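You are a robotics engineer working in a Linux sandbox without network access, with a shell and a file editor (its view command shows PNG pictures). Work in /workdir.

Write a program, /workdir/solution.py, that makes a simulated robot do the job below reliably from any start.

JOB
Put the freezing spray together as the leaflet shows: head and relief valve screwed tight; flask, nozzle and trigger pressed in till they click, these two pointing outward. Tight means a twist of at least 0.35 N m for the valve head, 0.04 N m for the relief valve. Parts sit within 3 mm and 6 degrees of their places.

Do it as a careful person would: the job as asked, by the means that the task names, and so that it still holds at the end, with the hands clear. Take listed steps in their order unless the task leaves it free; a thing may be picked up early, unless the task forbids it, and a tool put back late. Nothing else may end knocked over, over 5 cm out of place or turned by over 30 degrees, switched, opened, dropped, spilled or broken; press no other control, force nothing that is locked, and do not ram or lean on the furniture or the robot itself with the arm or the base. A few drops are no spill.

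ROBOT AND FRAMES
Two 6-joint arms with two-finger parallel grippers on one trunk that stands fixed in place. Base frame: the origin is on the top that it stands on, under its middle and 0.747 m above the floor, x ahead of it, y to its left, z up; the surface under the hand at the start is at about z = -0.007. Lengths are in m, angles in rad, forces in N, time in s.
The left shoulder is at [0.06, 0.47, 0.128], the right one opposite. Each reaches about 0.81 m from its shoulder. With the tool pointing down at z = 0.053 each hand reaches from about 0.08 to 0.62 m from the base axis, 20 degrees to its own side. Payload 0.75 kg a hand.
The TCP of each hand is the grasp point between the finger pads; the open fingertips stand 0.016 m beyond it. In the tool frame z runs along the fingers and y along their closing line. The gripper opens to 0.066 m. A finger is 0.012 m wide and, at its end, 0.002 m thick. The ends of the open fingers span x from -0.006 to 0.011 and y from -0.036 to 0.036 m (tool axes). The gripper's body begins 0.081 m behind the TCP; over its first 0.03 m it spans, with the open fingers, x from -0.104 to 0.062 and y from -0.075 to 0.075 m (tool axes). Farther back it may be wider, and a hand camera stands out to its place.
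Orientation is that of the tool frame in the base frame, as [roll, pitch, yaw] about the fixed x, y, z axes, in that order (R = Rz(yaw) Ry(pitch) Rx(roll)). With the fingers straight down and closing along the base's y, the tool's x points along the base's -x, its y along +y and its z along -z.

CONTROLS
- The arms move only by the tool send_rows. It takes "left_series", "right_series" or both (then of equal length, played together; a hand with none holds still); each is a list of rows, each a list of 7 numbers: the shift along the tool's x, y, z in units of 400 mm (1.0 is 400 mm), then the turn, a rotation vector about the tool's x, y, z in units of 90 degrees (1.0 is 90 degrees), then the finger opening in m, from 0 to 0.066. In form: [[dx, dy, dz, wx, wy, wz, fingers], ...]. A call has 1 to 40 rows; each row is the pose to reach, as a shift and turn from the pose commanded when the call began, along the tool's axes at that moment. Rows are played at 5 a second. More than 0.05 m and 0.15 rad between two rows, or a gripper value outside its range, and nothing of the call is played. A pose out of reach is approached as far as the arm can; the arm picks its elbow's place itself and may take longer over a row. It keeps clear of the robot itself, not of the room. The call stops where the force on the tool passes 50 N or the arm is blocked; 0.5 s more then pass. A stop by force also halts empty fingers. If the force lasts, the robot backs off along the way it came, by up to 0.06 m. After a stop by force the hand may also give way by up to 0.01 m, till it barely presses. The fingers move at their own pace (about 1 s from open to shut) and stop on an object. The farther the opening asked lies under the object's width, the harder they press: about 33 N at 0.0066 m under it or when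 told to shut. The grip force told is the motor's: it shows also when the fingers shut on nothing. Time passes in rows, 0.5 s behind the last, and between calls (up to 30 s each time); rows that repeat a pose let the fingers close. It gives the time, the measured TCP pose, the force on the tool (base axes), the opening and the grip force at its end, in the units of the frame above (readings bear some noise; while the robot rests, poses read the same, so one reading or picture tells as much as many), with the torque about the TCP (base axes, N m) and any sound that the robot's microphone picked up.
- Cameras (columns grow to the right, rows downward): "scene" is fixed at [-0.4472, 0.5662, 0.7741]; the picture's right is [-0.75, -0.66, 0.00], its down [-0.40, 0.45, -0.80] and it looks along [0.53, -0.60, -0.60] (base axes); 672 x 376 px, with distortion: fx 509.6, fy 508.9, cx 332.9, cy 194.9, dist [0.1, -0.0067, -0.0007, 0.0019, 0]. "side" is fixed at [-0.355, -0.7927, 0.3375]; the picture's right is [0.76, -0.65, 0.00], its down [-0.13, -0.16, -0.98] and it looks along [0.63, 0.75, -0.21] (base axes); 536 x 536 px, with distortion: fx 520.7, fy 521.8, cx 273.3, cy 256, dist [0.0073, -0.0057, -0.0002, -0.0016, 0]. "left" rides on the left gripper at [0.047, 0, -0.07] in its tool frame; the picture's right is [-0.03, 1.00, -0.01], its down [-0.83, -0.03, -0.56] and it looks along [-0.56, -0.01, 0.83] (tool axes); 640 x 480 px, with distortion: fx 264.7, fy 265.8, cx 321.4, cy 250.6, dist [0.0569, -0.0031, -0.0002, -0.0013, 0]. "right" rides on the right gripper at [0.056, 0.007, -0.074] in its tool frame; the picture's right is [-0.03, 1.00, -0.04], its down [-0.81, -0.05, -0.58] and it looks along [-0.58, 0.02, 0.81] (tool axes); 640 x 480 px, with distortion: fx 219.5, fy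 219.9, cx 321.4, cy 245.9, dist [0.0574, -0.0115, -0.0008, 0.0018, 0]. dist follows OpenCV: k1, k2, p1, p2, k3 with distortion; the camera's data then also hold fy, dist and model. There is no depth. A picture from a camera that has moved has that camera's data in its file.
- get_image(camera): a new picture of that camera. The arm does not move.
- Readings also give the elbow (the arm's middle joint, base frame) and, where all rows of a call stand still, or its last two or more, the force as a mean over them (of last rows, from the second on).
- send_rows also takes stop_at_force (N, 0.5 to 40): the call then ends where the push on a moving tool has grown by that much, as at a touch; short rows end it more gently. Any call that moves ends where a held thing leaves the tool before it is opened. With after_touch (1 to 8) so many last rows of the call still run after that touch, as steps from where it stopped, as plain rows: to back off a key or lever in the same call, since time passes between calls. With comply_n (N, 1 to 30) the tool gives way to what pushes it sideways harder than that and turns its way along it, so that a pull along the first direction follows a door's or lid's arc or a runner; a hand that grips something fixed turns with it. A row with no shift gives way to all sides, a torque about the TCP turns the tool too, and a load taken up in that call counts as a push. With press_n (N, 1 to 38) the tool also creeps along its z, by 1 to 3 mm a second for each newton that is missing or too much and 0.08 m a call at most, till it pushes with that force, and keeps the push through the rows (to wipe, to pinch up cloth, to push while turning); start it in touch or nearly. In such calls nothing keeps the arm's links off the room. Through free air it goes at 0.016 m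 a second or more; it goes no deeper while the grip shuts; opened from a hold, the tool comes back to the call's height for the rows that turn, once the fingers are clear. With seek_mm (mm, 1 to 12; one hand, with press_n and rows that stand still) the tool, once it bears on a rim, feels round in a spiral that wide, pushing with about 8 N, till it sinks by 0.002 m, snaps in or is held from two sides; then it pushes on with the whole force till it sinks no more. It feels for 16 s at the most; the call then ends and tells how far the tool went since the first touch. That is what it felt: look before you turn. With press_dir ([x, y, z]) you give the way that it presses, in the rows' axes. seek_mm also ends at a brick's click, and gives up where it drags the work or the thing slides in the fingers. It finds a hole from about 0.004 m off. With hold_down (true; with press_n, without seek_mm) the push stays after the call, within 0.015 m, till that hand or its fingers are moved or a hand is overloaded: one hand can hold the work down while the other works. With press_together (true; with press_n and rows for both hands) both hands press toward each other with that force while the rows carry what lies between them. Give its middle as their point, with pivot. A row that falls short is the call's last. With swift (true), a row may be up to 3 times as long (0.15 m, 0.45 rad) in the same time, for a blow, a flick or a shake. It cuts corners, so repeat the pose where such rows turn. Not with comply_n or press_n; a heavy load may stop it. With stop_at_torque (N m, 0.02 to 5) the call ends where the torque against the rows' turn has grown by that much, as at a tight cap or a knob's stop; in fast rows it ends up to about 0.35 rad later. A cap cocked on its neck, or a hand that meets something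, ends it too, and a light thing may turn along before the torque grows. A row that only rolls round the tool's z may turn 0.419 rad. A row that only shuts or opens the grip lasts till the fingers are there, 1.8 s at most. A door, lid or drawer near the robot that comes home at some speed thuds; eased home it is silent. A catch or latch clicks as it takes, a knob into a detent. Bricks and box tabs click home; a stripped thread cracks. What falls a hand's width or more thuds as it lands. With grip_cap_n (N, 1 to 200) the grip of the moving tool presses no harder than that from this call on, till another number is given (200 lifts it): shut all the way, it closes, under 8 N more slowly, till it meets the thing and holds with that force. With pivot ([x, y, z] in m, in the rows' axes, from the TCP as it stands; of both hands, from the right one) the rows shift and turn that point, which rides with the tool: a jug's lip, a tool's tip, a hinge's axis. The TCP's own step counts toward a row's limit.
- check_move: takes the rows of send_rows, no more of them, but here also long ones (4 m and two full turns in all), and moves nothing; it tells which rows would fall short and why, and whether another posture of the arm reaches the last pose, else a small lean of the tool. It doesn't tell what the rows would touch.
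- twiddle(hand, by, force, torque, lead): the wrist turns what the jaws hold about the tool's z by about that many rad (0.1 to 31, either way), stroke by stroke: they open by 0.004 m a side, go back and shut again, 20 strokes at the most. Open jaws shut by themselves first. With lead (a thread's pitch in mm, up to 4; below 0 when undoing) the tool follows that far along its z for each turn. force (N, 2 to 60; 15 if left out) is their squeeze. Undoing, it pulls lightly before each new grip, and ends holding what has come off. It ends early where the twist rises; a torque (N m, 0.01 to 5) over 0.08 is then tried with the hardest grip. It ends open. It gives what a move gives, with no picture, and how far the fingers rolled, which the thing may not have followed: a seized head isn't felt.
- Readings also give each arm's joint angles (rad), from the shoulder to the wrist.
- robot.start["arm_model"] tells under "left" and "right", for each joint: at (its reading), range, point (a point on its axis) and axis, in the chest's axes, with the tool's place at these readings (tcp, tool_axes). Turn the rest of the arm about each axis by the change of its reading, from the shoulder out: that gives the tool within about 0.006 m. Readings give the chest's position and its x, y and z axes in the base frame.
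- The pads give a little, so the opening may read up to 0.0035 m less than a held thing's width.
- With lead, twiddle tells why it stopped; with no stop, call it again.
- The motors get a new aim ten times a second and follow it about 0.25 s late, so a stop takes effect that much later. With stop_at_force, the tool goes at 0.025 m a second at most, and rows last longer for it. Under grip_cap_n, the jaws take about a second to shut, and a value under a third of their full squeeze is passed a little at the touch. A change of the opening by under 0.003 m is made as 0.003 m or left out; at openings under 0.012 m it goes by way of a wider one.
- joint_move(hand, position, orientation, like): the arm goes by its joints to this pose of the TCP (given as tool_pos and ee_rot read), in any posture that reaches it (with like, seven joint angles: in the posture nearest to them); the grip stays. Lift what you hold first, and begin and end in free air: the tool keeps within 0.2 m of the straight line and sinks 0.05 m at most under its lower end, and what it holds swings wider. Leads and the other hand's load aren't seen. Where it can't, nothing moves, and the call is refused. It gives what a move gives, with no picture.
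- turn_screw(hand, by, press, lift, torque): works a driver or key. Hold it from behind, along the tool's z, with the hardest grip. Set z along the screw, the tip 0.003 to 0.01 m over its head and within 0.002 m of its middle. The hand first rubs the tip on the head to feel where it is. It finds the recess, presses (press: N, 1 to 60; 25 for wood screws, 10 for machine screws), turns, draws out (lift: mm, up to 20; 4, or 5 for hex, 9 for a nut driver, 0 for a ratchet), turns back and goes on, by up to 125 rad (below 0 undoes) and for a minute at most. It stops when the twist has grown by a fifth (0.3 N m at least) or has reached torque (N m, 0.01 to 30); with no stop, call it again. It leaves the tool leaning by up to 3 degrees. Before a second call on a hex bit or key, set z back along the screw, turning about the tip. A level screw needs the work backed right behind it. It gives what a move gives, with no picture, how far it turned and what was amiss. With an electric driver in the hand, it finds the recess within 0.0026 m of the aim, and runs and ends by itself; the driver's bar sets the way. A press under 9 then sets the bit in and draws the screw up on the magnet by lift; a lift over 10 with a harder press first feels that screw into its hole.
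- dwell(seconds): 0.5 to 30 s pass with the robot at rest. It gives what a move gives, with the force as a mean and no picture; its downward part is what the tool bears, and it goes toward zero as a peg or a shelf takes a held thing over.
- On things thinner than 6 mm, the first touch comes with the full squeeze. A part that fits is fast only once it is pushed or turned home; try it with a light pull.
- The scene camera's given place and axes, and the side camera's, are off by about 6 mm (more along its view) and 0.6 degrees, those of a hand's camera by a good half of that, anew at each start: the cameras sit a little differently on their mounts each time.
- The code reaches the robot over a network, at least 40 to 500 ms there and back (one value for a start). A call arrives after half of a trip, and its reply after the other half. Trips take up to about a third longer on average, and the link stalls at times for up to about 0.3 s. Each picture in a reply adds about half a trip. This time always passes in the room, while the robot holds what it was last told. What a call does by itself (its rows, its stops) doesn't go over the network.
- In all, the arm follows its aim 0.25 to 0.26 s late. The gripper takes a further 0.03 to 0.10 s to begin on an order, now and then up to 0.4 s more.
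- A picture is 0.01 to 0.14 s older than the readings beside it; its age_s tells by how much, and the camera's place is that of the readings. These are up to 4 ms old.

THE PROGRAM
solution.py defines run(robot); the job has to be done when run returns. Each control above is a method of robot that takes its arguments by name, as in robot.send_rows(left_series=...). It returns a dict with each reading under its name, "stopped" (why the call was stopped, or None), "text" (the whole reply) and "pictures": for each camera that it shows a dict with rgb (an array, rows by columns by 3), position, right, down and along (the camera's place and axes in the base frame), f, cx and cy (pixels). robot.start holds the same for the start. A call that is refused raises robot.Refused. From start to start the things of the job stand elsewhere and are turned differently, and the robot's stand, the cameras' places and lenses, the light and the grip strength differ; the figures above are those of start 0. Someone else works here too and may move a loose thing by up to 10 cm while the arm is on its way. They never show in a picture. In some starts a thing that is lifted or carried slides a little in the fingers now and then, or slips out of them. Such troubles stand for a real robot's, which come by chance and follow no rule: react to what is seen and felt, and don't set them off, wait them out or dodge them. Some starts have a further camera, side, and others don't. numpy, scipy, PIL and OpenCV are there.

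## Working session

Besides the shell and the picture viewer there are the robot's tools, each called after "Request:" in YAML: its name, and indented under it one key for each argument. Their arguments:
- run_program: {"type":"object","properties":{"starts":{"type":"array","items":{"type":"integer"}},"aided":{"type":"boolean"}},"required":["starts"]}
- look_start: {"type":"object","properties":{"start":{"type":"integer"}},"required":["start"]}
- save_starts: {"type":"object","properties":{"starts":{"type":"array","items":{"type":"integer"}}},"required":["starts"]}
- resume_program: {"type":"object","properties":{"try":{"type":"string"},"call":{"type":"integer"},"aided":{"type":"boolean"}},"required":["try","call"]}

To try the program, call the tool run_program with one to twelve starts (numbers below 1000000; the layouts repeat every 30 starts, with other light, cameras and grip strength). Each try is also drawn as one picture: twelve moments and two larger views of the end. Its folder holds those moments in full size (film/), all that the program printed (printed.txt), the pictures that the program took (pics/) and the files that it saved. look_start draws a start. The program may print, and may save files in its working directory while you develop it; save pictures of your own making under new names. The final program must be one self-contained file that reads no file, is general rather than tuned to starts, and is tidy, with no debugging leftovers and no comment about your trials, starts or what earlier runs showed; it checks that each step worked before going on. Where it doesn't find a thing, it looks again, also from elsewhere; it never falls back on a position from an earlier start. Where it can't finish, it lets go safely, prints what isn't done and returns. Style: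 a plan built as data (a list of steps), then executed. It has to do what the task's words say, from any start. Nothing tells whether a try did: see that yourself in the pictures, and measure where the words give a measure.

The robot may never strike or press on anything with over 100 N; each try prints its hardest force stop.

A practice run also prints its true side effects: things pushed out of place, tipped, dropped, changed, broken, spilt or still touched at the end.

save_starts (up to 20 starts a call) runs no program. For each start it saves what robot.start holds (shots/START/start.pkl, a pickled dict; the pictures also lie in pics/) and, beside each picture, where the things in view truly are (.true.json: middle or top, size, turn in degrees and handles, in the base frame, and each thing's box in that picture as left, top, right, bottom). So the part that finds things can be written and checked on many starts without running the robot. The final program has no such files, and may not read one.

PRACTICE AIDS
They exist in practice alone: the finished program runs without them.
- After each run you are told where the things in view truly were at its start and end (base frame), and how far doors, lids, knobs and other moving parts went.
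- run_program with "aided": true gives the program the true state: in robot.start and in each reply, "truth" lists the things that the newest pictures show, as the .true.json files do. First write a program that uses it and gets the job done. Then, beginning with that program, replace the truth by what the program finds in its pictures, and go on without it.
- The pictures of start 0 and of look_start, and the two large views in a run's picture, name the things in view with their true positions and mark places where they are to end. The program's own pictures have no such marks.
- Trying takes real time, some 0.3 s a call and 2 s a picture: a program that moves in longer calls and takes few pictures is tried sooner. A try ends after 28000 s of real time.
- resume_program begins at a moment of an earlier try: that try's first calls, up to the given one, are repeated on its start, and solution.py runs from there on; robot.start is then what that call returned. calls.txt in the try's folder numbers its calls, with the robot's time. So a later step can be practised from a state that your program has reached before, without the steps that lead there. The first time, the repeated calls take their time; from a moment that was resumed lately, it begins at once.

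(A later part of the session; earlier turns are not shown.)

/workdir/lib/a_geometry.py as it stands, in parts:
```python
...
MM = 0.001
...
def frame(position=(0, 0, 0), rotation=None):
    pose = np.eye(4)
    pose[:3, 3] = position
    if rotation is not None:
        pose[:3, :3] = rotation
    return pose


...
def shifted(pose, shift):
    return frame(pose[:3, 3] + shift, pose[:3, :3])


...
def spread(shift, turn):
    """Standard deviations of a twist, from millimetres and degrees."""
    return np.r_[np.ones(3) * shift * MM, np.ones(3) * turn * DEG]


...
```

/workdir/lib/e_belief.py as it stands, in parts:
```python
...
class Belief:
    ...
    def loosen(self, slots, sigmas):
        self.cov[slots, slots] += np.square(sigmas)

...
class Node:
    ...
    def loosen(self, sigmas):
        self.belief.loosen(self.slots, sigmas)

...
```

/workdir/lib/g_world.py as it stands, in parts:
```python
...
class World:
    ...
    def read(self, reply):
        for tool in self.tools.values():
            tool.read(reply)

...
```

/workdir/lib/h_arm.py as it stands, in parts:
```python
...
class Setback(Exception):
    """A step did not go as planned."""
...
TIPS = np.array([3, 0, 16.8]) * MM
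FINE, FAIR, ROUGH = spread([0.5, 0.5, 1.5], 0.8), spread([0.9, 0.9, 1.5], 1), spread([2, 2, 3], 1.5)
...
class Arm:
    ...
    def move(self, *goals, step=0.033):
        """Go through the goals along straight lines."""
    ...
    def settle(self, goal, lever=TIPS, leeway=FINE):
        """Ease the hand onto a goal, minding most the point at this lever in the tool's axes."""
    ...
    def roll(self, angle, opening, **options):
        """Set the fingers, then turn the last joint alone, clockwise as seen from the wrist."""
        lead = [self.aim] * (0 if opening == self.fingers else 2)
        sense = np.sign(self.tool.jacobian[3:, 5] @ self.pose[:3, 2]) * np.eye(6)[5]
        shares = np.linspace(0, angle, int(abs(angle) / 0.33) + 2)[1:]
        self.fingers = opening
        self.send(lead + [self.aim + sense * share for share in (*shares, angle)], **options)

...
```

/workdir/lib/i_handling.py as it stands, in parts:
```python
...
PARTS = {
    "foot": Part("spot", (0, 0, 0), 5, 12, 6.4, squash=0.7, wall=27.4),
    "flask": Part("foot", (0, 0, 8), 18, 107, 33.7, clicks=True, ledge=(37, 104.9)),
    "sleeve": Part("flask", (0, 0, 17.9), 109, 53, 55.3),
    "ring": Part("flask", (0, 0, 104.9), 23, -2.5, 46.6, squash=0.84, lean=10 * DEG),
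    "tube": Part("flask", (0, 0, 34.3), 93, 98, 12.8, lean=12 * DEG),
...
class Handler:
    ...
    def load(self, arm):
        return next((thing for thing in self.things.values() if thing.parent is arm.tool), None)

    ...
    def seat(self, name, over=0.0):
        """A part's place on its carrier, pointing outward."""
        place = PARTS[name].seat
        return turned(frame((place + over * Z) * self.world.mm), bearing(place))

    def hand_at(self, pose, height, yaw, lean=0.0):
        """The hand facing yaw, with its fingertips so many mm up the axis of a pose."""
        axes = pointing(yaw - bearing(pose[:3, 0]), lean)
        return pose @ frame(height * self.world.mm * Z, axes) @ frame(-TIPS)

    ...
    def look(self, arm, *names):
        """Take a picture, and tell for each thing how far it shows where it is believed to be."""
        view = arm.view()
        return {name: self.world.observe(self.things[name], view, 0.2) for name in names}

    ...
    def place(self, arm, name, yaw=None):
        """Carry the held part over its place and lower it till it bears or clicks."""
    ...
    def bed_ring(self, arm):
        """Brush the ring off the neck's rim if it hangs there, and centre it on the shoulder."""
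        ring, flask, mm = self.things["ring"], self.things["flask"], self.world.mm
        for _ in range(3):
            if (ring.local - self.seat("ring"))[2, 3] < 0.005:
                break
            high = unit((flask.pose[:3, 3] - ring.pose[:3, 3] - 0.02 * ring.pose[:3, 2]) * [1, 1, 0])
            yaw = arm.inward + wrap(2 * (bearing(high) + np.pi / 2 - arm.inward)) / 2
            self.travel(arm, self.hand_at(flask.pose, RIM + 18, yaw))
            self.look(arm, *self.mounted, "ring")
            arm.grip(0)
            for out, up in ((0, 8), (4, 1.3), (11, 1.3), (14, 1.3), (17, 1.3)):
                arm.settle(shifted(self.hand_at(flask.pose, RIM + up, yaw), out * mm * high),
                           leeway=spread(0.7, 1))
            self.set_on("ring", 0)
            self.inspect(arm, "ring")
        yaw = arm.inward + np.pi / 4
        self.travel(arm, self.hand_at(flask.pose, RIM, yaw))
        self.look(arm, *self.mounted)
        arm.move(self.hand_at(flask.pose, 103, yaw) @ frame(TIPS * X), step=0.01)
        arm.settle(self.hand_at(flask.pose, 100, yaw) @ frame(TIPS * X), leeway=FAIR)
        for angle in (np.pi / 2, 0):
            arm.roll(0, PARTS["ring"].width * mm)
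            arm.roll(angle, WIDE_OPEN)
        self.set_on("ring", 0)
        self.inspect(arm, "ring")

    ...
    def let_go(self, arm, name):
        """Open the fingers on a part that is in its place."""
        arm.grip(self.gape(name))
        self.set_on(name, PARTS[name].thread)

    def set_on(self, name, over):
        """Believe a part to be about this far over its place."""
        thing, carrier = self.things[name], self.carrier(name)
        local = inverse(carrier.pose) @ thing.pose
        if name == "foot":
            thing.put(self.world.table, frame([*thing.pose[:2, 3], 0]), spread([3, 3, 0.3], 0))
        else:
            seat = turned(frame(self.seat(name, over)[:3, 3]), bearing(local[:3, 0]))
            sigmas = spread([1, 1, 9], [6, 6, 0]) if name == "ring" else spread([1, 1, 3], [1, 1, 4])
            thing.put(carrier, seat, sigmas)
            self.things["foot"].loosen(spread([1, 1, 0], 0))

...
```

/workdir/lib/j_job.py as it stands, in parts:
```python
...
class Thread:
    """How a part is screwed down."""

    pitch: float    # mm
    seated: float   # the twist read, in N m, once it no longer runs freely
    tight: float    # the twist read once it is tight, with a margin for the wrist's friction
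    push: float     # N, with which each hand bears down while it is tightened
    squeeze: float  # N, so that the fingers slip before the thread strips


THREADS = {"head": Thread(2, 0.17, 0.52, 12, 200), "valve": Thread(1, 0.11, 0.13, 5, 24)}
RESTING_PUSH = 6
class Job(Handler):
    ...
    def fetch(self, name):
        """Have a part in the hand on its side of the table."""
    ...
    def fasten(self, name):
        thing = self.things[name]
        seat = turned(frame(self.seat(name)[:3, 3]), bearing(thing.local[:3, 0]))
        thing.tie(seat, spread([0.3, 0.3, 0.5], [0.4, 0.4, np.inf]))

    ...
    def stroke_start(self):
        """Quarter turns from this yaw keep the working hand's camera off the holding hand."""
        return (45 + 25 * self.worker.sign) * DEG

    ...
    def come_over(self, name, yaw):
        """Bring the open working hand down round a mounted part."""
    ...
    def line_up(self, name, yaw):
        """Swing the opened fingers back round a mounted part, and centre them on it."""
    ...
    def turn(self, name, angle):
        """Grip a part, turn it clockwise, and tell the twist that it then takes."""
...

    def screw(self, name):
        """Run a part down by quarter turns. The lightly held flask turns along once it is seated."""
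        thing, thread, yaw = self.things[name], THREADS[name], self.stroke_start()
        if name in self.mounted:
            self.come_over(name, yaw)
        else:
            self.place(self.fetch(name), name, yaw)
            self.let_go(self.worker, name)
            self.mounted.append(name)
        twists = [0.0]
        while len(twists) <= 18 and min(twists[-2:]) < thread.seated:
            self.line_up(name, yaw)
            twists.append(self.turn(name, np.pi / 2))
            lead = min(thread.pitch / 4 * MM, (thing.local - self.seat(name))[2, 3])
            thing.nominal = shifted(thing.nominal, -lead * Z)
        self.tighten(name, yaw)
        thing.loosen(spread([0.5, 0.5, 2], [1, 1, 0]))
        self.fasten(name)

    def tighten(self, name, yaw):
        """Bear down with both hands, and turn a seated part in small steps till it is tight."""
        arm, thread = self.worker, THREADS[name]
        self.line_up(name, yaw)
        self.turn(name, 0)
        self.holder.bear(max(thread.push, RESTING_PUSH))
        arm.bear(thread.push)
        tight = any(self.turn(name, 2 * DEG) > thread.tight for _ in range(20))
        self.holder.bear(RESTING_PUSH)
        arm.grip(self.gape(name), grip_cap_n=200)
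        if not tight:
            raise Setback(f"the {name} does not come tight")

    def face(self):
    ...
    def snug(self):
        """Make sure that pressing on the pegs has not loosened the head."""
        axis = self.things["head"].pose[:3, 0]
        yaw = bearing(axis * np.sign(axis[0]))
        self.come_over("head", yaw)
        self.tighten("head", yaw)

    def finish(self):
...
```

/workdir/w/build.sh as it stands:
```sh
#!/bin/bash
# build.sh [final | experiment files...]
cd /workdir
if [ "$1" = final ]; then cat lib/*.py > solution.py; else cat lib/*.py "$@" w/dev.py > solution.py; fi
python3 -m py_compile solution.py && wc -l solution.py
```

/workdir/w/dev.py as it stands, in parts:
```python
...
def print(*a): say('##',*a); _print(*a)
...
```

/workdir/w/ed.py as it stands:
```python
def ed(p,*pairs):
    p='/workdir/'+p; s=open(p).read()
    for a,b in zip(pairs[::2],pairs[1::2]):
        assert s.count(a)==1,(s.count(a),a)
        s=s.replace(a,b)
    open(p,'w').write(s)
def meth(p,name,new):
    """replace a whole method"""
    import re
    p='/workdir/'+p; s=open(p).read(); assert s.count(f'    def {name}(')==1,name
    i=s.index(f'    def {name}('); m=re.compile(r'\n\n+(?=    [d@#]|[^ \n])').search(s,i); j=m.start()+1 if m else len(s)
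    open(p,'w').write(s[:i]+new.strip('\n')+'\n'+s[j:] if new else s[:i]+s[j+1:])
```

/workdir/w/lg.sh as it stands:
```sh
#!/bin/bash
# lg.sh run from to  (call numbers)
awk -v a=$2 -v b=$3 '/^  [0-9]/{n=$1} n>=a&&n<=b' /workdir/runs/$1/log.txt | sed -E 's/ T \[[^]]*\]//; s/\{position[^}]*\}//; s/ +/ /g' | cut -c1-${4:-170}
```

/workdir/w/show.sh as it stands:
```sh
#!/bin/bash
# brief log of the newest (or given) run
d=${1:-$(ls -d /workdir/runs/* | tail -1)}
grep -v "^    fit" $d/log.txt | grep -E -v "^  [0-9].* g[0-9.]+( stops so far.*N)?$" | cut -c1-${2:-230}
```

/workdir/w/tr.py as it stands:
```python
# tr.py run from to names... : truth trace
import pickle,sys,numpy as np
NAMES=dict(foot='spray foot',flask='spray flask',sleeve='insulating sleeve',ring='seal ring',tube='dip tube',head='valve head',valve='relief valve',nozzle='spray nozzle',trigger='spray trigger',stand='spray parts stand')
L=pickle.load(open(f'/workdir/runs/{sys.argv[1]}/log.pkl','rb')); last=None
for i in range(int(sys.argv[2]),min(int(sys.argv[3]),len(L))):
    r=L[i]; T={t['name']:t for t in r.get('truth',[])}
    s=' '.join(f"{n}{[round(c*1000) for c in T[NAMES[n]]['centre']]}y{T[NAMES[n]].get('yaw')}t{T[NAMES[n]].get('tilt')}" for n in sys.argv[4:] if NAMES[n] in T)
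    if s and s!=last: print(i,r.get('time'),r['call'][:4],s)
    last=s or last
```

```bash
cd /workdir; w/show.sh runs/042_start1 150 | sed 's/ z\[.*>//' | head -120
```

```text
== 4 mount ring call 139 real 0 k 0.972
ring est [  14.9 -120.3    9.5] [ 3.1 -0.3] true [  17.  -120.     6.8] [0. 0.]
in hand ring swing -92 [ 1.2 -0.  -2.5] [-13.6  -0.4] op -7.3
ring est [ -0.1  -0.7 130.6] [ 3.7 -0.1] true [ -1.   -0.  129.8] [-1.8  1.9]
ring est [  0.3  -0.2 128.6] [0.3 0.4] true [ -0.    1.  127.8] [-2.6 -1.2]
seen ring[-0.2  1.   0.4]t2 / ring[-1.7  1.5 -1.4]y112t0 
seen ring[0.  0.9 0.5]t2 / ring[-1.7  1.5 -1.4]y113t0 
true ring[-1.7  1.5 -1.4]y113t0
== 5 mount tube call 190 real 111 k 0.972
in hand tube swing 0 [-0.5 -0.   1. ] [-12.2   0.5] op -1.2
sink left 0.6 False
seen tube[ 0.1 -0.5  0.9]t0 / tube[0.  0.  0.6]y146t0 
true tube[0.  0.  0.6]y146t0
== 6 mount head call 235 real 160 k 0.972
in hand head swing 0 [-0.  -0.1 -0.1] [0.1 0.1] op -0.3
sink left -2.6 False
seen head[-0.1  0.1  5.2]t0 / head[0.  0.  4.8]y53t0 
true head[0.  0.  4.8]y53t0
== 7 steady call 275 real 209 k 0.972
true
== 8 screw head call 292 real 228 k 0.972
turn head 90: 3 hold 10 head[0.  0.  3.8]y-36t0 <foot [0.121, 0.01, 0.011] y-109.0 t0
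turn head 90: 9 hold 11 head[0.  0.  3.8]y-124t0 <foot [0.121, 0.009, 0.011] y-111.0 t0
turn head 90: 2 hold 11 head[0.  0.  3.8]y148t0 <foot [0.122, 0.008, 0.01] y-112.0 t0
turn head 90: 3 hold 9 head[ 0.4 -0.9  3.8]y59t1 <foot [0.122, 0.008, 0.011] y-112.0 t0
turn head 90: 8 hold 7 head[0.  0.  2.8]y-30t0 <foot [0.122, 0.009, 0.009] y-112.0 t0
turn head 90: 4 hold 8 head[0.  0.  2.8]y-119t0 <foot [0.122, 0.009, 0.009] y-113.0 t0
turn head 90: 4 hold 6 head[0.  0.  0.8]y151t0 <foot [0.122, 0.008, 0.009] y-113.0 t0
turn head 90: 14 hold 10 head[0.  0.  0.8]y62t0 <foot [0.122, 0.008, 0.01] y-114.0 t0
turn head 90: 7 hold 7 head[0.  0.  0.8]y-27t0 <foot [0.122, 0.008, 0.01] y-114.0 t0
turn head 90: 11 hold 9 head[ 0.5 -0.9 -0.2]y-116t0 <foot [0.122, 0.008, 0.011] y-115.0 t0
turn head 90: 78 hold 9 head[ 0.   0.  -0.2]y176t0 <foot [0.121, 0.008, 0.01] y-133.0 t0
turn head 90: 37 hold 8 head[-0.7  0.7 -0.2]y176t0 <foot [0.121, 0.007, 0.011] y140.0 t0
turn head 0: -3 hold 6 head[ 0.   0.  -1.2]y176t0 <foot [0.121, 0.007, 0.011] y140.0 t0
turn head 2: 40 hold 11 head[ 0.   0.  -0.2]y175t0 <foot [0.121, 0.006, 0.008] y140.0 t0
turn head 2: 74 hold 10 head[ 0.   0.  -0.2]y176t0 <foot [0.121, 0.006, 0.008] y139.0 t0
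true head[ 0.   0.  -0.2]y176t0
== 9 screw valve call 363 real 583 k 0.972
in hand valve swing -60 [ 0.9  0.1 -0.9] [ 0.3 -0.2] op -0.3
sink left 5.8 False
  394 t567.7  {press_n: 8, seek_mm: 3, right: 3} [120.2   2.6 183.1] F [1.4, -7.9, 12.2] T [0.26, 0.0, -0.01] op16.2 g32.8 the right tool went since t
turn valve 90: 7 hold 10 valve[0.  0.  3.5]y-13t0 <foot [0.121, 0.004, 0.008] y139.0 t0
turn valve 90: 3 hold 9 valve[0.  0.  3.5]y-102t0 <foot [0.121, 0.004, 0.008] y139.0 t0
turn valve 90: 0 hold 10 valve[0.  0.  3.5]y170t0 <foot [0.122, 0.004, 0.008] y139.0 t0
turn valve 90: 1 hold 11 valve[0.  0.  2.5]y81t0 <foot [0.122, 0.004, 0.008] y139.0 t0
turn valve 90: 3 hold 9 valve[-0.7  0.7  2.5]y-7t1 <foot [0.122, 0.004, 0.008] y140.0 t1
turn valve 90: 9 hold 10 valve[-0.7  0.7  2.5]y-94t1 <foot [0.122, 0.004, 0.008] y140.0 t0
turn valve 90: 2 hold 10 valve[0.  0.  2.5]y178t0 <foot [0.122, 0.004, 0.008] y139.0 t0
turn valve 90: 2 hold 9 valve[0.  0.  1.5]y88t0 <foot [0.122, 0.004, 0.008] y139.0 t0
turn valve 90: 4 hold 10 valve[-0.7  0.7  1.5]y-1t0 <foot [0.122, 0.004, 0.008] y139.0 t0
turn valve 90: 4 hold 10 valve[0.  0.  1.5]y-91t0 <foot [0.122, 0.004, 0.008] y139.0 t0
turn valve 90: 7 hold 10 valve[0.  0.  1.5]y-180t0 <foot [0.122, 0.004, 0.008] y139.0 t0
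turn valve 90: 25 hold 8 valve[0.  0.  0.5]y101t0 <foot [0.122, 0.004, 0.008] y139.0 t0
turn valve 90: 2 hold 10 valve[ 0.8 -0.7  0.5]y101t2 <foot [0.122, 0.004, 0.01] y138.0 t2
turn valve 90: 6 hold 9 valve[ 0.8 -0.6  1.5]y101t2 <foot [0.123, 0.003, 0.01] y138.0 t2
turn valve 90: 25 hold 12 valve[ 0.8 -0.6  1.5]y101t1 <foot [0.123, 0.003, 0.011] y137.0 t1
turn valve 90: 24 hold 13 valve[ 0.8 -0.6  1.5]y101t1 <foot [0.124, 0.003, 0.011] y135.0 t1
turn valve 0: 5 hold 9 valve[0.  0.  0.5]y101t0 <foot [0.124, 0.003, 0.009] y136.0 t0
turn valve 2: 31 hold 11 valve[0.  0.  0.5]y100t0 <foot [0.124, 0.003, 0.009] y135.0 t0
true valve[0.  0.  1.5]y101t0
== 10 face call 464 real 1105 k 0.973
search head 1 True [122.8   4.4 107.2] -53 <head [0.124, 0.002, 0.133] y-53.0 t0
turn head 60: 89 hold 9 head[ 0.   0.  -1.2]y176t0 <foot [0.121, 0.0, 0.01] y80.0 t0
turn head 60: 9 hold 7 head[ 0.   0.  -0.2]y176t1 <foot [0.123, -0.002, 0.011] y21.0 t1
search head 1 True [121.7   1.  107.6] -166 <head [0.123, -0.002, 0.134] y-166.0 t0
true
== 11 mount trigger call 487 real 1204 k 0.973
in hand trigger swing -8 [-0.3 -0.  -0.7] [1.7 0.2] op -0.9
sink left 2.0 False
  519 t766.9  {press_n: 8, seek_mm: 3, right: 3} [133.5  -1.2 171.7] F [1.6, 9.6, 8.4] T [-0.11, -0.14, 0.02] op12.5 g32.8 the right tool went since t
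seen trigger[ 0.  -0.  -0.1]t0 / trigger[-0.5  0.  -0.5]y-1t0 
true trigger[-0.5  0.  -0.5]y-1t0
== 12 mount nozzle call 526 real 1316 k 0.973
in hand nozzle swing -8 [1.3 0.  1.2] [-0.2  0. ] op -1.0
sink left 5.8 False
  562 t832.5  {press_n: 8, seek_mm: 3, right: 3} [107.3  -7.8 190.6] F [2.5, 9.8, 8.1] T [-0.33, -0.01, -0.02] op4.3 g33.2 the right tool went since t
seen nozzle[ 0.2 -0.1  0.3]t0 / nozzle[ 0.2 -0.2 -1.2]y1t1 
true nozzle[ 0.2 -0.2 -1.2]y1t1
== 13 snug call 569 real 1471 k 0.972
turn head 0: -10 hold 0 head[ 0.   0.  -0.2]y176t0 <foot [0.123, -0.002, 0.011] y21.0 t0
turn head 2: 45 hold 11 head[ 0.   0.  -0.2]y176t0 <foot [0.123, -0.002, 0.011] y21.0 t0
turn head 2: 72 hold 11 head[ 0.   0.  -0.2]y176t0 <foot [0.123, -0.002, 0.011] y20.0 t0
true flask[0.  0.  0.2]y-3t0 sleeve[ 0.7 -1.2 -0.4]y-55t0 ring[ 2.2  0.4 -1.4]y-17t0 tube[ 1.  -0.3  0.6]y145t0 head[ 0.   0.  -0.2]y175t0 valve[0.  0
== 14 finish call 585 real 1519 k 0.972
seen head[-0.2 -0.5 -0.1]t0 / head[ 0.   0.  -0.2]y175t0 valve[-0.1  0.   0.2]t0 / valve[0.  0.  0.5]y101t0 trigger[ 0.1 -0.1 -0.2]t0 / trigger[-0.1  
true flask[0.  0.  0.2]y-3t0 sleeve[-0.3 -1.  -0.4]y-55t0 ring[ 1.2  0.7 -1.4]y-17t0 tube[0.  0.  0.6]y145t0 head[ 0.   0.  -0.2]y175t0 valve[0.  0.  
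## The spray is put together.
## 458 calls, 1567 s, cpu 53 s
```

```bash
cd /workdir && grep -l -i "crack" runs/*/log.txt runs/*/printed.txt 2>/dev/null | head; w/lg.sh 042_start1 176 190 150 | grep -v "fit.*\(foot\|flask\|sleeve\)"; python3 w/ring.py 042_start1; python3 - <<'EOF'
import pickle,numpy as np,glob,cv2,os
np.set_printoptions(precision=1,suppress=True,linewidth=200)
for run in('038_start0','038_start1','038_start7'):
    L=pickle.load(open(f'/workdir/runs/{run}/log.pkl','rb'))
    t=[t for t in L[0]['truth'] if t['name']=='seal ring'][0]; c=(np.array(t['corners'])-t['centre'])*1000
    print(np.hypot(*c[:,:2].T),np.degrees(np.arctan2(c[:,1],c[:,0])),c[:,2])
F=sorted(glob.glob('/workdir/runs/042_start1/pics/*.png'),key=lambda f:int(os.path.basename(f).split('_')[0])); print([os.path.basename(f)[:-4] for f in F[:30]],len(F))
EOF
```

```text
 176 t253.7 {right: 5} [119.1 10. 165.4] F [-0.2, 0.9, -7.8] op61.1 g0.1
 177 t257.9 {right: 18} [104.6 -81.9 174.3] F [3.4, 16.2, 0.5] op61.1 g0.2
 178 t259.3 {right: 4} [104.3 -81.4 174.2] F [0.0, -1.4, -2.3] op66.0 g0.0
 fit 40r ring sup0.94 seen0.39 len119 m1.1 [ 1.1 0.4 0.2 -1.8 -1.1 0. ]
seen ring[-0.2 1. 0.4]t2 / ring[-1.7 1.5 -1.4]y112t0 
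 180 t263.4 {right: 14} [116.6 10.3 165.9] F [-2.7, -18.4, -6.1] op66.0 g0.1
 182 t265.9 {right: 6} [119.5 8. 128.9] F [0.0, 0.7, 5.3] op66.0 g0.0
 183 t266.9 {right: 2} [119.2 8.1 124.2] F [-2.5, -16.3, -2.2] op66.0 g0.0
 184 t268.7 {right: 4} [118.9 8. 124.3] F [-0.7, -2.0, 4.1] op46.5 g10.1
 185 t271.3 {right: 8} [118.9 8. 123.8] F [-2.1, -11.5, 0.1] op65.3 g0.2
 186 t273.1 {right: 4} [118.8 8.5 123.7] F [-4.0, -18.9, 0.2] op46.5 g10.4
 187 t274.7 {right: 4} [119.1 9.1 123.5] F [0.5, 0.2, 3.4] op65.3 g0.1
 188 t276.5 {right: 6} [119. 9.8 160.1] F [0.2, 1.6, -7.9] op65.3 g0.0
 189 t279.1 {right: 10} [104.9 -82.2 173.5] F [3.4, 17.0, 3.3] op65.3 g0.1
 fit 51r ring sup0.96 seen0.46 len142 m1.0 [ 1. 0. 0.4 -1.7 -0.2 0. ]
seen ring[0. 0.9 0.5]t2 / ring[-1.7 1.5 -1.4]y113t0 
true ring[-1.7 1.5 -1.4]y113t0
== 5 mount tube call 190 real 111 k 0.972
042_start1 call headz centre circum r radii zmin zmax
[ 59.5   0.    2.    1.  -19.    1.9   0.9  21.6  19.7  20.9  22.7  23.3 -18.8 -18. ]
[111.5  -1.8   1.9   1.5 -19.    1.8   1.3  21.7  19.3  21.3  22.2  23.9 -20.8 -18. ]
[163.5 -13.    1.   -1.  -19.1   1.4  -0.7  21.5  19.8  21.2  21.9  22.8 -21.  -18. ]
[215.5 -17.4  -0.5  -0.1 -19.6  -0.5   0.4  21.5  19.9  21.   22.   23.1 -21.  -18.2]
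[267.5 -18.   -1.4   0.8 -19.8  -1.3   1.2  21.5  19.8  20.8  21.9  23.1 -21.  -18. ]
[326.8 -17.8  -1.    0.9 -19.6  -0.7   1.   21.5  19.9  21.1  21.5  23.3 -21.2 -18.2]
[381.  -17.2   1.    1.1 -19.2   1.5   0.9  21.5  20.2  21.   21.4  23.4 -21.2 -18.2]
[432.  -17.    1.1   1.  -19.    1.5   0.6  21.6  20.3  20.8  21.8  23.3 -21.  -18. ]
[457.  -17.    1.    1.  -19.    1.3   0.8  21.5  19.8  21.4  21.6  22.8 -21.  -18. ]
[21.9 22.  21.4 21.9] [ -43.2   50.5  127.4 -136.8] [ 2.  2. -1.  2.]
[21.5 22.1 21.4 21.1] [-21.8  71.6 169.2 -95.4] [-1.  2.  2.  2.]
[20.8 21.1 21.  20.2] [ 144.8 -121.4  -25.3   69.8] [ 2.  2. -1.  2.]
['165_left', '168_right', '171_right', '175_right', '179_right', '181_right', '184_right', '187_right', '189_left', '193_right', '194_left', '196_right', '209_right', '211_right', '221_right', '224_right', '226_right', '229_right', '232_right', '234_right', '238_right', '241_right', '270_right', '273_left', '275_left', '280_left', '283_left', '286_left', '288_left', '291_left'] 98
```

```bash
cd /workdir && python3 - <<'EOF'
exec(open('/workdir/w/ed.py').read())
ed('lib/i_handling.py','''        arm.move(self.hand_at(flask.pose, 103, yaw) @ frame(TIPS * X), step=0.01)
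        arm.settle(self.hand_at(flask.pose, 100, yaw) @ frame(TIPS * X), leeway=FAIR)
        for angle in (np.pi / 2, 0):
            arm.roll(0, PARTS["ring"].width * mm)
''','''        arm.move(self.hand_at(flask.pose, 109, yaw) @ frame(TIPS * X), step=0.01)
        for angle in (np.pi / 2, 0):
            self.look(arm, *self.mounted)
            arm.settle(self.hand_at(flask.pose, 105.6, yaw + angle - np.pi / 2) @ frame(TIPS * X),
                       leeway=spread(0.6, 1.5))
            arm.roll(0, (PARTS["ring"].width - 3) * mm)
''','spread([1, 1, 9], [6, 6, 0])','spread([2, 2, 9], [9, 9, 0])')
J='lib/j_job.py'
meth(J,'screw','''
    def screw(self, name):
        """Run a part down by quarter turns. The lightly held flask turns along once it is seated."""
        thing, thread, yaw = self.things[name], THREADS[name], self.stroke_start()
        if name in self.mounted:
            self.come_over(name, yaw)
        else:
            self.place(self.fetch(name), name, yaw)
            self.let_go(self.worker, name)
            self.mounted.append(name)
        twist = 0.0
        for stroke in range(18):
            self.line_up(name, yaw)
            before, twist = twist, self.turn(name, np.pi / 2)
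            lead = min(thread.pitch / 4 * MM, (thing.local - self.seat(name))[2, 3])
            thing.nominal = shifted(thing.nominal, -lead * Z)
            if (before + twist > thread.seated or stroke > 15) and self.tighten(name, yaw):
                thing.loosen(spread([0.5, 0.5, 2], [1, 1, 0]))
                self.fasten(name)
                return
        raise Setback(f"the {name} does not come tight")
''')
ed(J,'''        if not tight:
            raise Setback(f"the {name} does not come tight")
''','''        return tight
''','''        self.tighten("head", yaw)
''','''        if not self.tighten("head", yaw):
            raise Setback("the head does not come tight")
''','Thread(2, 0.17, 0.52, 12, 200), "valve": Thread(1, 0.11, 0.13, 5, 24)','Thread(2, 0.4, 0.52, 12, 200), "valve": Thread(1, 0.22, 0.13, 5, 24)',
'# the twist read, in N m, once it no longer runs freely','# N m, the twists of two strokes together once it no longer runs freely',
'"""Bear down with both hands, and turn a seated part in small steps till it is tight."""','"""Bear down with both hands, turn a seated part in small steps, and tell if it is tight."""')
EOF
w/build.sh
```

```text
2028 solution.py
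```

Request:
run_program:
  starts: [7,17,22,6,29,19,26,28]
  aided: true

```text
start 7: the program ran to its end; ended at 452 s after 301 calls; force stops 0; side effects: none; picture: runs/043_start7/film.png
truly, at the start (base frame, m): spray foot middle [0.154, -0.103, 0.009], turned 90.0 degrees; insulating sleeve middle [0.202, -0.357, 0.032], turned 133.0 degrees; seal ring middle [0.165, 0.04, 0.013]; dip tube middle [0.094, 0.063, 0.057], turned 171.0 degrees; spray flask middle [0.108, -0.245, 0.056], turned 113.0 degrees; valve head middle [0.216, -0.256, 0.019], turned 126.0 degrees; relief valve middle [0.146, 0.087, 0.019], turned -108.0 degrees; spray nozzle middle [0.159, 0.19, 0.042], turned 92.0 degrees; spray trigger middle [0.091, 0.188, 0.036], turned -86.0 degrees; spray parts stand middle [0.13, 0.111, 0.045], turned 92.0 degrees
truly, at the end (base frame, m): spray foot middle [0.094, -0.052, 0.009], turned 70.0 degrees; insulating sleeve middle [0.094, -0.053, 0.056], turned 53.0 degrees; seal ring middle [0.104, -0.048, 0.115]; dip tube middle [0.094, 0.063, 0.057], turned 171.0 degrees; spray flask middle [0.094, -0.052, 0.064], turned 93.0 degrees; valve head middle [0.216, -0.256, 0.019], turned 126.0 degrees; relief valve middle [0.146, 0.087, 0.019], turned -108.0 degrees; spray nozzle middle [0.159, 0.191, 0.042], turned 92.0 degrees; spray trigger middle [0.109, 0.193, 0.01], turned -124.0 degrees; spray parts stand middle [0.13, 0.111, 0.045], turned 92.0 degrees
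Setback (lay the seal ring round the neck): the ring does not show in the fingers
Setback (lay the seal ring round the neck): not found: ring
Setback (lay the seal ring round the neck): not found: ring
Setback (lay the seal ring round the neck): not found: ring
Not done: lay the seal ring round the neck; hang the dip tube into the flask; set the valve head on the neck; hold the spray steady; screw the valve head tight; screw the relief valve on tight; turn the pegs clear of the holding hand; press the trigger on, pointing outward; press the nozzle on, pointing outward; check that the valve head is still tight; clear the hands and check the spray
302 calls, 564 s, cpu 72 s

start 17: the program ran to its end; ended at 193 s after 98 calls; force stops 0; side effects: none; picture: runs/043_start17/film.png
truly, at the start (base frame, m): spray foot middle [0.164, 0.03, 0.007], turned -88.0 degrees; insulating sleeve middle [0.117, 0.318, 0.031], turned -124.0 degrees; seal ring middle [0.247, -0.117, 0.012]; dip tube middle [0.315, -0.113, 0.057], turned 87.0 degrees; spray flask middle [0.263, 0.197, 0.057], turned -85.0 degrees; valve head middle [0.168, 0.18, 0.018], turned -83.0 degrees; relief valve middle [0.252, -0.185, 0.017], turned -116.0 degrees; spray nozzle middle [0.241, -0.272, 0.042], turned -90.0 degrees; spray trigger middle [0.319, -0.245, 0.037], turned 108.0 degrees; leaflet middle [0.467, 0.094, 0.124], turned -90.0 degrees; spray parts stand middle [0.276, -0.189, 0.046], turned -90.0 degrees
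truly, at the end (base frame, m): spray foot middle [0.165, 0.021, 0.007], turned 1.0 degrees; insulating sleeve middle [0.117, 0.318, 0.031], turned -124.0 degrees; seal ring middle [0.247, -0.117, 0.012]; dip tube middle [0.315, -0.113, 0.057], turned 87.0 degrees; spray flask middle [0.263, 0.197, 0.057], turned -85.0 degrees; valve head middle [0.168, 0.18, 0.018], turned -83.0 degrees; relief valve middle [0.252, -0.185, 0.017], turned -116.0 degrees; spray nozzle middle [0.241, -0.272, 0.042], turned -90.0 degrees; spray trigger middle [0.319, -0.245, 0.037], turned 108.0 degrees; spray parts stand middle [0.276, -0.189, 0.046], turned -90.0 degrees; leaflet middle [0.467, 0.094, 0.124], turned -90.0 degrees
Setback (stand the foot where both hands reach it): the foot caught on its way in
Setback (stand the foot where both hands reach it): the foot caught on its way in
Setback (stand the foot where both hands reach it): the foot caught on its way in
Setback (stand the foot where both hands reach it): the foot caught on its way in
Not done: stand the foot where both hands reach it; press the flask into the foot; slide the sleeve over the flask; lay the seal ring round the neck; hang the dip tube into the flask; set the valve head on the neck; hold the spray steady; screw the valve head tight; screw the relief valve on tight; turn the pegs clear of the holding hand; press the trigger on, pointing outward; press the nozzle on, pointing outward; check that the valve head is still tight; clear the hands and check the spray
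99 calls, 322 s, cpu 47 s

start 22: the program ran to its end; ended at 1212 s after 766 calls; force stops 0; side effects: none; picture: runs/043_start22/film.png
truly, at the start (base frame, m): spray foot middle [0.121, 0.034, 0.006], turned -77.0 degrees; insulating sleeve middle [0.112, 0.265, 0.03], turned -48.0 degrees; seal ring middle [0.233, -0.079, 0.011]; dip tube middle [0.276, -0.138, 0.056], turned 29.0 degrees; spray flask middle [0.252, 0.215, 0.055], turned -101.0 degrees; valve head middle [0.104, 0.138, 0.017], turned -88.0 degrees; relief valve middle [0.198, -0.105, 0.016], turned -129.0 degrees; spray nozzle middle [0.138, -0.208, 0.04], turned -106.0 degrees; spray trigger middle [0.211, -0.238, 0.036], turned 48.0 degrees; leaflet middle [0.444, 0.097, 0.135], turned -82.0 degrees; spray parts stand middle [0.215, -0.153, 0.044], turned -128.0 degrees
truly, at the end (base frame, m): spray foot middle [0.119, -0.016, 0.006], turned 69.0 degrees; insulating sleeve middle [0.119, -0.017, 0.055], turned 10.0 degrees; seal ring middle [0.116, -0.014, 0.105]; dip tube middle [0.119, -0.016, 0.086], turned 172.0 degrees; spray flask middle [0.119, -0.016, 0.063], turned 41.0 degrees; valve head middle [0.119, -0.016, 0.131], turned 12.0 degrees; relief valve middle [0.119, -0.016, 0.159], turned 8.0 degrees; spray nozzle middle [0.156, -0.222, 0.007], turned -47.0 degrees; spray trigger middle [0.222, -0.25, 0.036], turned 65.0 degrees; spray parts stand middle [0.219, -0.162, 0.044], turned -124.0 degrees; leaflet middle [0.444, 0.097, 0.135], turned -82.0 degrees
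Setback (slide the sleeve over the flask): the sleeve caught on its way in
Setback (slide the sleeve over the flask): the spray is not where it was
Setback (lay the seal ring round the neck): the ring does not show in the fingers
Setback (screw the relief valve on tight): the fingers missed the valve
Setback (press the trigger on, pointing outward): the fingers missed the trigger
Setback (press the trigger on, pointing outward): the fingers missed the trigger
Setback (press the trigger on, pointing outward): the fingers missed the trigger
Setback (press the trigger on, pointing outward): the fingers missed the trigger
Not done: press the trigger on, pointing outward; press the nozzle on, pointing outward; check that the valve head is still tight; clear the hands and check the spray
767 calls, 2669 s, cpu 119 s

start 6: the program ran to its end; ended at 1281 s after 673 calls; force stops 0; side effects: none; picture: runs/043_start6/film.png
truly, at the start (base frame, m): spray foot middle [0.174, 0.056, 0.005], turned -72.0 degrees; insulating sleeve middle [0.115, 0.31, 0.029], turned -75.0 degrees; seal ring middle [0.16, -0.087, 0.01]; dip tube middle [0.237, -0.098, 0.055], turned -101.0 degrees; spray flask middle [0.251, 0.245, 0.054], turned -90.0 degrees; valve head middle [-0.011, 0.148, 0.016], turned -59.0 degrees; relief valve middle [0.176, -0.172, 0.015], turned 176.0 degrees; spray nozzle middle [0.192, -0.239, 0.039], turned -78.0 degrees; spray trigger middle [0.254, -0.199, 0.035], turned 102.0 degrees; leaflet middle [0.43, -0.018, 0.129], turned -92.0 degrees; spray parts stand middle [0.209, -0.153, 0.043], turned -78.0 degrees
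truly, at the end (base frame, m): spray foot middle [0.262, 0.196, 0.039], turned 28.0 degrees; insulating sleeve middle [0.287, 0.141, 0.028], turned -148.0 degrees; seal ring middle [0.303, 0.108, 0.02]; dip tube middle [0.294, 0.124, 0.025], turned -166.0 degrees; spray flask middle [0.285, 0.145, 0.029], turned -170.0 degrees; valve head middle [0.313, 0.084, 0.019], turned -153.0 degrees; relief valve middle [0.324, 0.06, 0.014], turned -157.0 degrees; spray nozzle middle [0.293, 0.035, 0.03], turned -144.0 degrees; spray trigger middle [0.34, 0.098, 0.01], turned -153.0 degrees; spray parts stand middle [0.208, -0.156, 0.043], turned -78.0 degrees
Setback (clear the hands and check the spray): not seen in place: head, valve, trigger, nozzle
Setback (clear the hands and check the spray): not seen in place: head, valve, trigger, nozzle
Setback (clear the hands and check the spray): not seen in place: head, valve, trigger, nozzle
Setback (clear the hands and check the spray): not seen in place: head, valve, trigger, nozzle
Not done: clear the hands and check the spray
674 calls, 2703 s, cpu 126 s

start 29: the program ran to its end; ended at 1183 s after 756 calls; force stops 0; side effects: none; picture: runs/043_start29/film.png
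truly, at the start (base frame, m): spray foot middle [0.046, 0.102, 0.006], turned -100.0 degrees; insulating sleeve middle [0.006, 0.313, 0.03], turned -120.0 degrees; seal ring middle [0.087, -0.122, 0.011]; dip tube middle [0.158, -0.147, 0.057], turned -85.0 degrees; spray flask middle [0.223, 0.218, 0.056], turned -88.0 degrees; valve head middle [0.256, 0.325, 0.017], turned -40.0 degrees; relief valve middle [0.066, -0.205, 0.016], turned -88.0 degrees; spray nozzle middle [0.093, -0.283, 0.041], turned -86.0 degrees; spray trigger middle [0.171, -0.272, 0.036], turned 85.0 degrees; leaflet middle [0.415, 0.048, 0.12], turned -91.0 degrees; spray parts stand middle [0.122, -0.199, 0.044], turned -86.0 degrees; drying beads tub middle [0.349, -0.614, 0.038], turned -74.0 degrees
truly, at the end (base frame, m): spray foot middle [0.13, -0.022, 0.006], turned 160.0 degrees; insulating sleeve middle [0.13, -0.023, 0.056], turned -179.0 degrees; seal ring middle [0.129, -0.02, 0.108]; dip tube middle [0.13, -0.022, 0.088], turned -39.0 degrees; spray flask middle [0.129, -0.022, 0.065], turned -41.0 degrees; valve head middle [0.129, -0.022, 0.134], turned -155.0 degrees; relief valve middle [0.129, -0.022, 0.161], turned -172.0 degrees; spray nozzle middle [0.095, -0.279, 0.041], turned -84.0 degrees; spray trigger middle [0.308, -0.048, 0.0], turned -29.0 degrees; spray parts stand middle [0.121, -0.195, 0.044], turned -85.0 degrees; drying beads tub middle [0.349, -0.614, 0.038], turned -74.0 degrees; leaflet middle [0.415, 0.048, 0.12], turned -91.0 degrees
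Setback (stand the foot where both hands reach it): stopped in row 4 (left hand): the held thing left the tool; the commanded pose is now the measured one
Setback (press the trigger on, pointing outward): the trigger has not gone home
Setback (press the trigger on, pointing outward): the trigger caught on its way in
Setback (press the trigger on, pointing outward): the trigger caught on its way in
Setback (press the trigger on, pointing outward): the trigger caught on its way in
Not done: press the trigger on, pointing outward; press the nozzle on, pointing outward; check that the valve head is still tight; clear the hands and check the spray
757 calls, 3013 s, cpu 110 s

start 19: the program ran to its end; ended at 547 s after 412 calls; force stops 0; side effects: none; picture: runs/043_start19/film.png
truly, at the start (base frame, m): spray foot middle [0.154, 0.015, 0.004], turned -53.0 degrees; insulating sleeve middle [0.027, 0.297, 0.027], turned -82.0 degrees; seal ring middle [0.218, -0.199, 0.009]; dip tube middle [0.294, -0.206, 0.053], turned 4.0 degrees; spray flask middle [0.038, 0.099, 0.053], turned -104.0 degrees; valve head middle [-0.012, 0.176, 0.015], turned -69.0 degrees; relief valve middle [0.238, -0.287, 0.014], turned -8.0 degrees; spray nozzle middle [0.257, -0.348, 0.038], turned -75.0 degrees; spray trigger middle [0.336, -0.32, 0.034], turned 113.0 degrees; spray parts stand middle [0.269, -0.262, 0.041], turned -75.0 degrees; leaflet middle [0.337, 0.158, 0.118], turned -84.0 degrees; drying beads tub middle [0.602, -0.542, 0.036], turned -101.0 degrees
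truly, at the end (base frame, m): spray foot middle [0.126, -0.019, 0.004], turned -115.0 degrees; insulating sleeve middle [0.126, -0.019, 0.053], turned -141.0 degrees; seal ring middle [0.125, -0.035, 0.11]; dip tube middle [0.294, -0.206, 0.053], turned 4.0 degrees; spray flask middle [0.126, -0.019, 0.06], turned -119.0 degrees; valve head middle [-0.012, 0.176, 0.015], turned -69.0 degrees; relief valve middle [0.238, -0.287, 0.014], turned -8.0 degrees; spray nozzle middle [0.257, -0.348, 0.038], turned -75.0 degrees; spray trigger middle [0.336, -0.32, 0.034], turned 113.0 degrees; spray parts stand middle [0.269, -0.262, 0.041], turned -75.0 degrees; leaflet middle [0.337, 0.158, 0.118], turned -84.0 degrees
Setback (stand the foot where both hands reach it): the foot caught on its way in
Setback (stand the foot where both hands reach it): the foot does not show in the fingers
Setback (press the flask into the foot): the flask caught on its way in
Setback (lay the seal ring round the neck): the ring does not show in the fingers
Setback (lay the seal ring round the neck): the ring does not show in the fingers
Setback (lay the seal ring round the neck): not found: ring
Setback (lay the seal ring round the neck): not found: ring
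Not done: lay the seal ring round the neck; hang the dip tube into the flask; set the valve head on the neck; hold the spray steady; screw the valve head tight; screw the relief valve on tight; turn the pegs clear of the holding hand; press the trigger on, pointing outward; press the nozzle on, pointing outward; check that the valve head is still tight; clear the hands and check the spray
413 calls, 671 s, cpu 75 s

start 26: the program ran to its end; ended at 201 s after 145 calls; force stops 0; side effects: none; picture: runs/043_start26/film.png
truly, at the start (base frame, m): spray foot middle [0.223, 0.113, 0.007], turned -77.0 degrees; insulating sleeve middle [0.194, 0.393, 0.03], turned -119.0 degrees; seal ring middle [0.269, -0.007, 0.011]; dip tube middle [0.322, -0.079, 0.055], turned -35.0 degrees; spray flask middle [0.257, 0.214, 0.055], turned -91.0 degrees; valve head middle [0.067, 0.283, 0.018], turned -30.0 degrees; relief valve middle [0.256, -0.061, 0.017], turned 7.0 degrees; spray nozzle middle [0.201, -0.148, 0.041], turned 84.0 degrees; spray trigger middle [0.279, -0.174, 0.036], turned 63.0 degrees; spray parts stand middle [0.267, -0.087, 0.044], turned -111.0 degrees; leaflet middle [0.477, 0.082, 0.12], turned -92.0 degrees
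truly, at the end (base frame, m): spray foot middle [0.109, -0.017, 0.007], turned -79.0 degrees; insulating sleeve middle [0.194, 0.393, 0.03], turned -119.0 degrees; seal ring middle [0.269, -0.007, 0.011]; dip tube middle [0.322, -0.079, 0.055], turned -35.0 degrees; spray flask middle [0.109, -0.017, 0.063], turned -91.0 degrees; valve head middle [0.067, 0.283, 0.018], turned -30.0 degrees; relief valve middle [0.256, -0.061, 0.017], turned 7.0 degrees; spray nozzle middle [0.201, -0.148, 0.041], turned 84.0 degrees; spray trigger middle [0.279, -0.174, 0.036], turned 63.0 degrees; spray parts stand middle [0.267, -0.087, 0.044], turned -111.0 degrees; leaflet middle [0.477, 0.082, 0.12], turned -92.0 degrees
Setback (slide the sleeve over the flask): the left arm fell short
Setback (slide the sleeve over the flask): the left arm fell short
Setback (slide the sleeve over the flask): the left arm fell short
Setback (slide the sleeve over the flask): the left arm fell short
Not done: slide the sleeve over the flask; lay the seal ring round the neck; hang the dip tube into the flask; set the valve head on the neck; hold the spray steady; screw the valve head tight; screw the relief valve on tight; turn the pegs clear of the holding hand; press the trigger on, pointing outward; press the nozzle on, pointing outward; check that the valve head is still tight; clear the hands and check the spray
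146 calls, 321 s, cpu 50 s

start 28: the program ran to its end; ended at 1021 s after 661 calls; force stops 0; side effects: none; picture: runs/043_start28/film.png
truly, at the start (base frame, m): spray foot middle [0.152, -0.028, 0.007], turned 59.0 degrees; insulating sleeve middle [0.082, -0.304, 0.03], turned 88.0 degrees; seal ring middle [0.093, 0.152, 0.012]; dip tube middle [0.025, 0.18, 0.056], turned -165.0 degrees; spray flask middle [0.042, -0.16, 0.055], turned 99.0 degrees; valve head middle [0.111, -0.189, 0.018], turned 86.0 degrees; relief valve middle [0.079, 0.206, 0.017], turned -152.0 degrees; spray nozzle middle [0.107, 0.299, 0.041], turned 85.0 degrees; spray trigger middle [0.031, 0.281, 0.036], turned -88.0 degrees; spray parts stand middle [0.067, 0.224, 0.044], turned 85.0 degrees
truly, at the end (base frame, m): spray foot middle [0.119, 0.018, 0.007], turned -58.0 degrees; insulating sleeve middle [0.118, 0.018, 0.055], turned 91.0 degrees; seal ring middle [0.119, 0.021, 0.103]; dip tube middle [0.119, 0.018, 0.085], turned 82.0 degrees; spray flask middle [0.119, 0.018, 0.063], turned -14.0 degrees; valve head middle [0.119, 0.018, 0.128], turned 166.0 degrees; relief valve middle [0.119, 0.018, 0.155], turned 139.0 degrees; spray nozzle middle [0.094, 0.301, 0.037], turned 112.0 degrees; spray trigger middle [0.148, 0.011, 0.128], turned 166.0 degrees; spray parts stand middle [0.067, 0.225, 0.044], turned 84.0 degrees
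Setback (find the parts): a move was refused: row 1 steps farther than a row can; nothing moved
Setback (screw the relief valve on tight): stopped in row 8 (left hand): the held thing left the tool; the commanded pose is now the measured one
Setback (screw the relief valve on tight): the fingers missed the valve
Setback (press the nozzle on, pointing outward): the fingers missed the nozzle
Setback (press the nozzle on, pointing outward): the fingers missed the nozzle
Setback (press the nozzle on, pointing outward): the nozzle is not where it was
Setback (press the nozzle on, pointing outward): not found: nozzle
Not done: press the nozzle on, pointing outward; check that the valve head is still tight; clear the hands and check the spray
661 calls, 2178 s, cpu 117 s
```

```bash
cd /workdir
echo ---26; w/show.sh runs/043_start26 330 | sed -n '/mount sleeve/,$p' | head -8; echo ---17; w/show.sh runs/043_start17 200 | sed -n '/set_foot/,$p' | head -8;  w/lg.sh 043_start17 28 50 130; python3 w/tr.py 043_start17 20 52 foot
```

```text
---26
== 3 mount sleeve call 108 real 292 k 0.950
  113 t166.8  {left: 3} [194.9 391.5  93.5] F [-2.1, -0.5, 8.7] T [0.28, 0.24, 0.01] op66.0 g0.1 left hand out of reach, approached as far as the arm can: row 1 (row 1: the arm would meet the robot's body; short by 0.006 m and 0.0 rad)
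true sleeve[-411.4   77.8  -25.2]y-28t0
## Setback (slide the sleeve over the flask): the left arm fell short
== None recover call 114 real 298 k 0.950
== 3 mount sleeve call 117 real 300 k 0.950
  122 t176.0  {left: 3} [194.3 391.2  92.4] F [-1.3, 0.5, 9.0] T [0.17, 0.32, 0.07] op66.0 g0.1 left hand out of reach, approached as far as the arm can: row 1 (row 1: the arm would meet the robot's body; short by 0.006 m and 0.0 rad)
true sleeve[-411.4   77.8  -25.2]y-28t0
---17
== 1 set_foot call 21 real 177 k 0.993
in hand foot swing -0 [  0.2 -18.8  -8.5] [-9.4  2.3] op -1.4
sink left 8.9 False
## Setback (stand the foot where both hands reach it): the foot caught on its way in
== None recover call 49 real 226 k 0.994
== 1 set_foot call 52 real 231 k 0.994
sink left 7.4 False
## Setback (stand the foot where both hands reach it): the foot caught on its way in
 28 t77.8 {left: 2} [185.8 20.1 49.5] F [-3.8, 10.3, -2.1] op22.4 g0.0
 29 t79.5 {left: 5} [187.2 17.6 28.6] F [0.2, -4.0, 6.1] op22.4 g0.1
 fit 30l foot sup0.69 seen0.77 len1310 m1.1 [ 0.1 0.2 0.1 0.2 -0.1 0. ]
 31 t81.2 {left: 2} [185.8 20.2 21.7] F [-4.7, 19.2, -0.6] op22.4 g0.1
 32 t82.4 {left: 2} [186.2 19. 24.3] F [-2.6, 7.1, -6.1] op22.4 g0.0
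 33 t83.6 {left: 2} [186. 19.4 24.2] F [-1.7, 5.9, 2.4] op22.4 g0.0
 34 t84.8 {left: 2} [186. 19.5 24. ] F [-4.6, 12.3, 3.1] op22.4 g0.1
 35 t86.3 {left: 4} [186. 19.3 24.1] F [1.2, -4.0, -1.0] op5.3 g32.5
 fit 36l foot sup0.47 seen0.84 len499 m3.0 [ 1.9 -0.2 0.8 4.3 0.6 2.6]
 37 t88.8 {left: 6} [185.2 21.6 40.4] F [-0.7, 1.8, -12.5] op5.0 g33.3
 fit 38l foot sup0.50 seen0.84 len493 m2.6 [ 1.8 -0.2 0.5 4.2 0.4 2.8]
 fit 38l foot sup0.94 seen0.75 len439 m2.5 [-0.2 1.7 9.8 10.5 2.5 2. ]
in hand foot swing -0 [ 0.2 -18.8 -8.5] [-9.4 2.3] op -1.4
 39 t91.4 {left: 6} [137.3 -18.8 34.9] F [4.1, -18.2, -5.0] op5.2 g32.6
 40 t92.7 {left: 3} [137.7 -19.3 33.4] F [1.6, -1.8, 8.7] op5.0 g33.1
 41 t93.9 {left: 2} [137.7 -19.3 33.4] F [-0.1, 12.8, 5.8] op5.0 g33.2
 42 t95.0 {left: 2} [137.6 -19.5 33.1] F [-0.2, 15.2, 8.2] op5.0 g32.9
 43 t96.1 {left: 2} [137.4 -20.6 31.3] F [-1.2, 15.3, 7.8] op5.0 g33.1
 fit 44l foot sup0.89 seen0.72 len426 m2.7 [-0.1 1.6 0.3 1.9 0.1 -0.5]
 45 t98.0 {left: 3} [138.3 -22. 27.3] F [5.8, -16.2, 1.3] op5.2 g33.4
 46 t99.1 {left: 2} [138.5 -21.2 26.9] F [-0.4, 16.7, 4.3] op5.2 g32.6
 47 t100.3 {left: 2} [138.3 -21.7 26.7] F [3.2, -1.0, 11.2] op5.0 g32.9
 48 t101.4 {left: 2} [138.3 -22. 26.6] F [4.3, -2.7, 14.8] op5.2 g33.0
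 49 t102.6 {left: 2} [138.3 -22. 26.6] F [3.1, -3.9, 18.9] op5.2 g33.0
sink left 8.9 False
## Setback (stand the foot where both hands reach it): the foot caught on its way in
== None recover call 49 real 226 k 0.994
 50 t103.5 joint_movel {} [138.4 -22. 26.6] F [1.0, -0.1, 6.5] op5.2 g33.0
20 34.2 send foot[164, 30, 7]y-88.0t0
35 86.3 send foot[165, 30, 7]y-89.0t0
37 88.8 send foot[164, 33, 24]y-89.0t1
39 91.4 send foot[116, -10, 15]y-92.0t10
40 92.7 send foot[117, -11, 13]y-91.0t8
42 95.0 send foot[117, -11, 13]y-92.0t8
43 96.1 send foot[116, -11, 11]y-92.0t6
45 98.0 send foot[117, -13, 7]y-91.0t1
46 99.1 send foot[117, -13, 7]y-90.0t1
47 100.3 send foot[117, -13, 7]y-90.0t0
```

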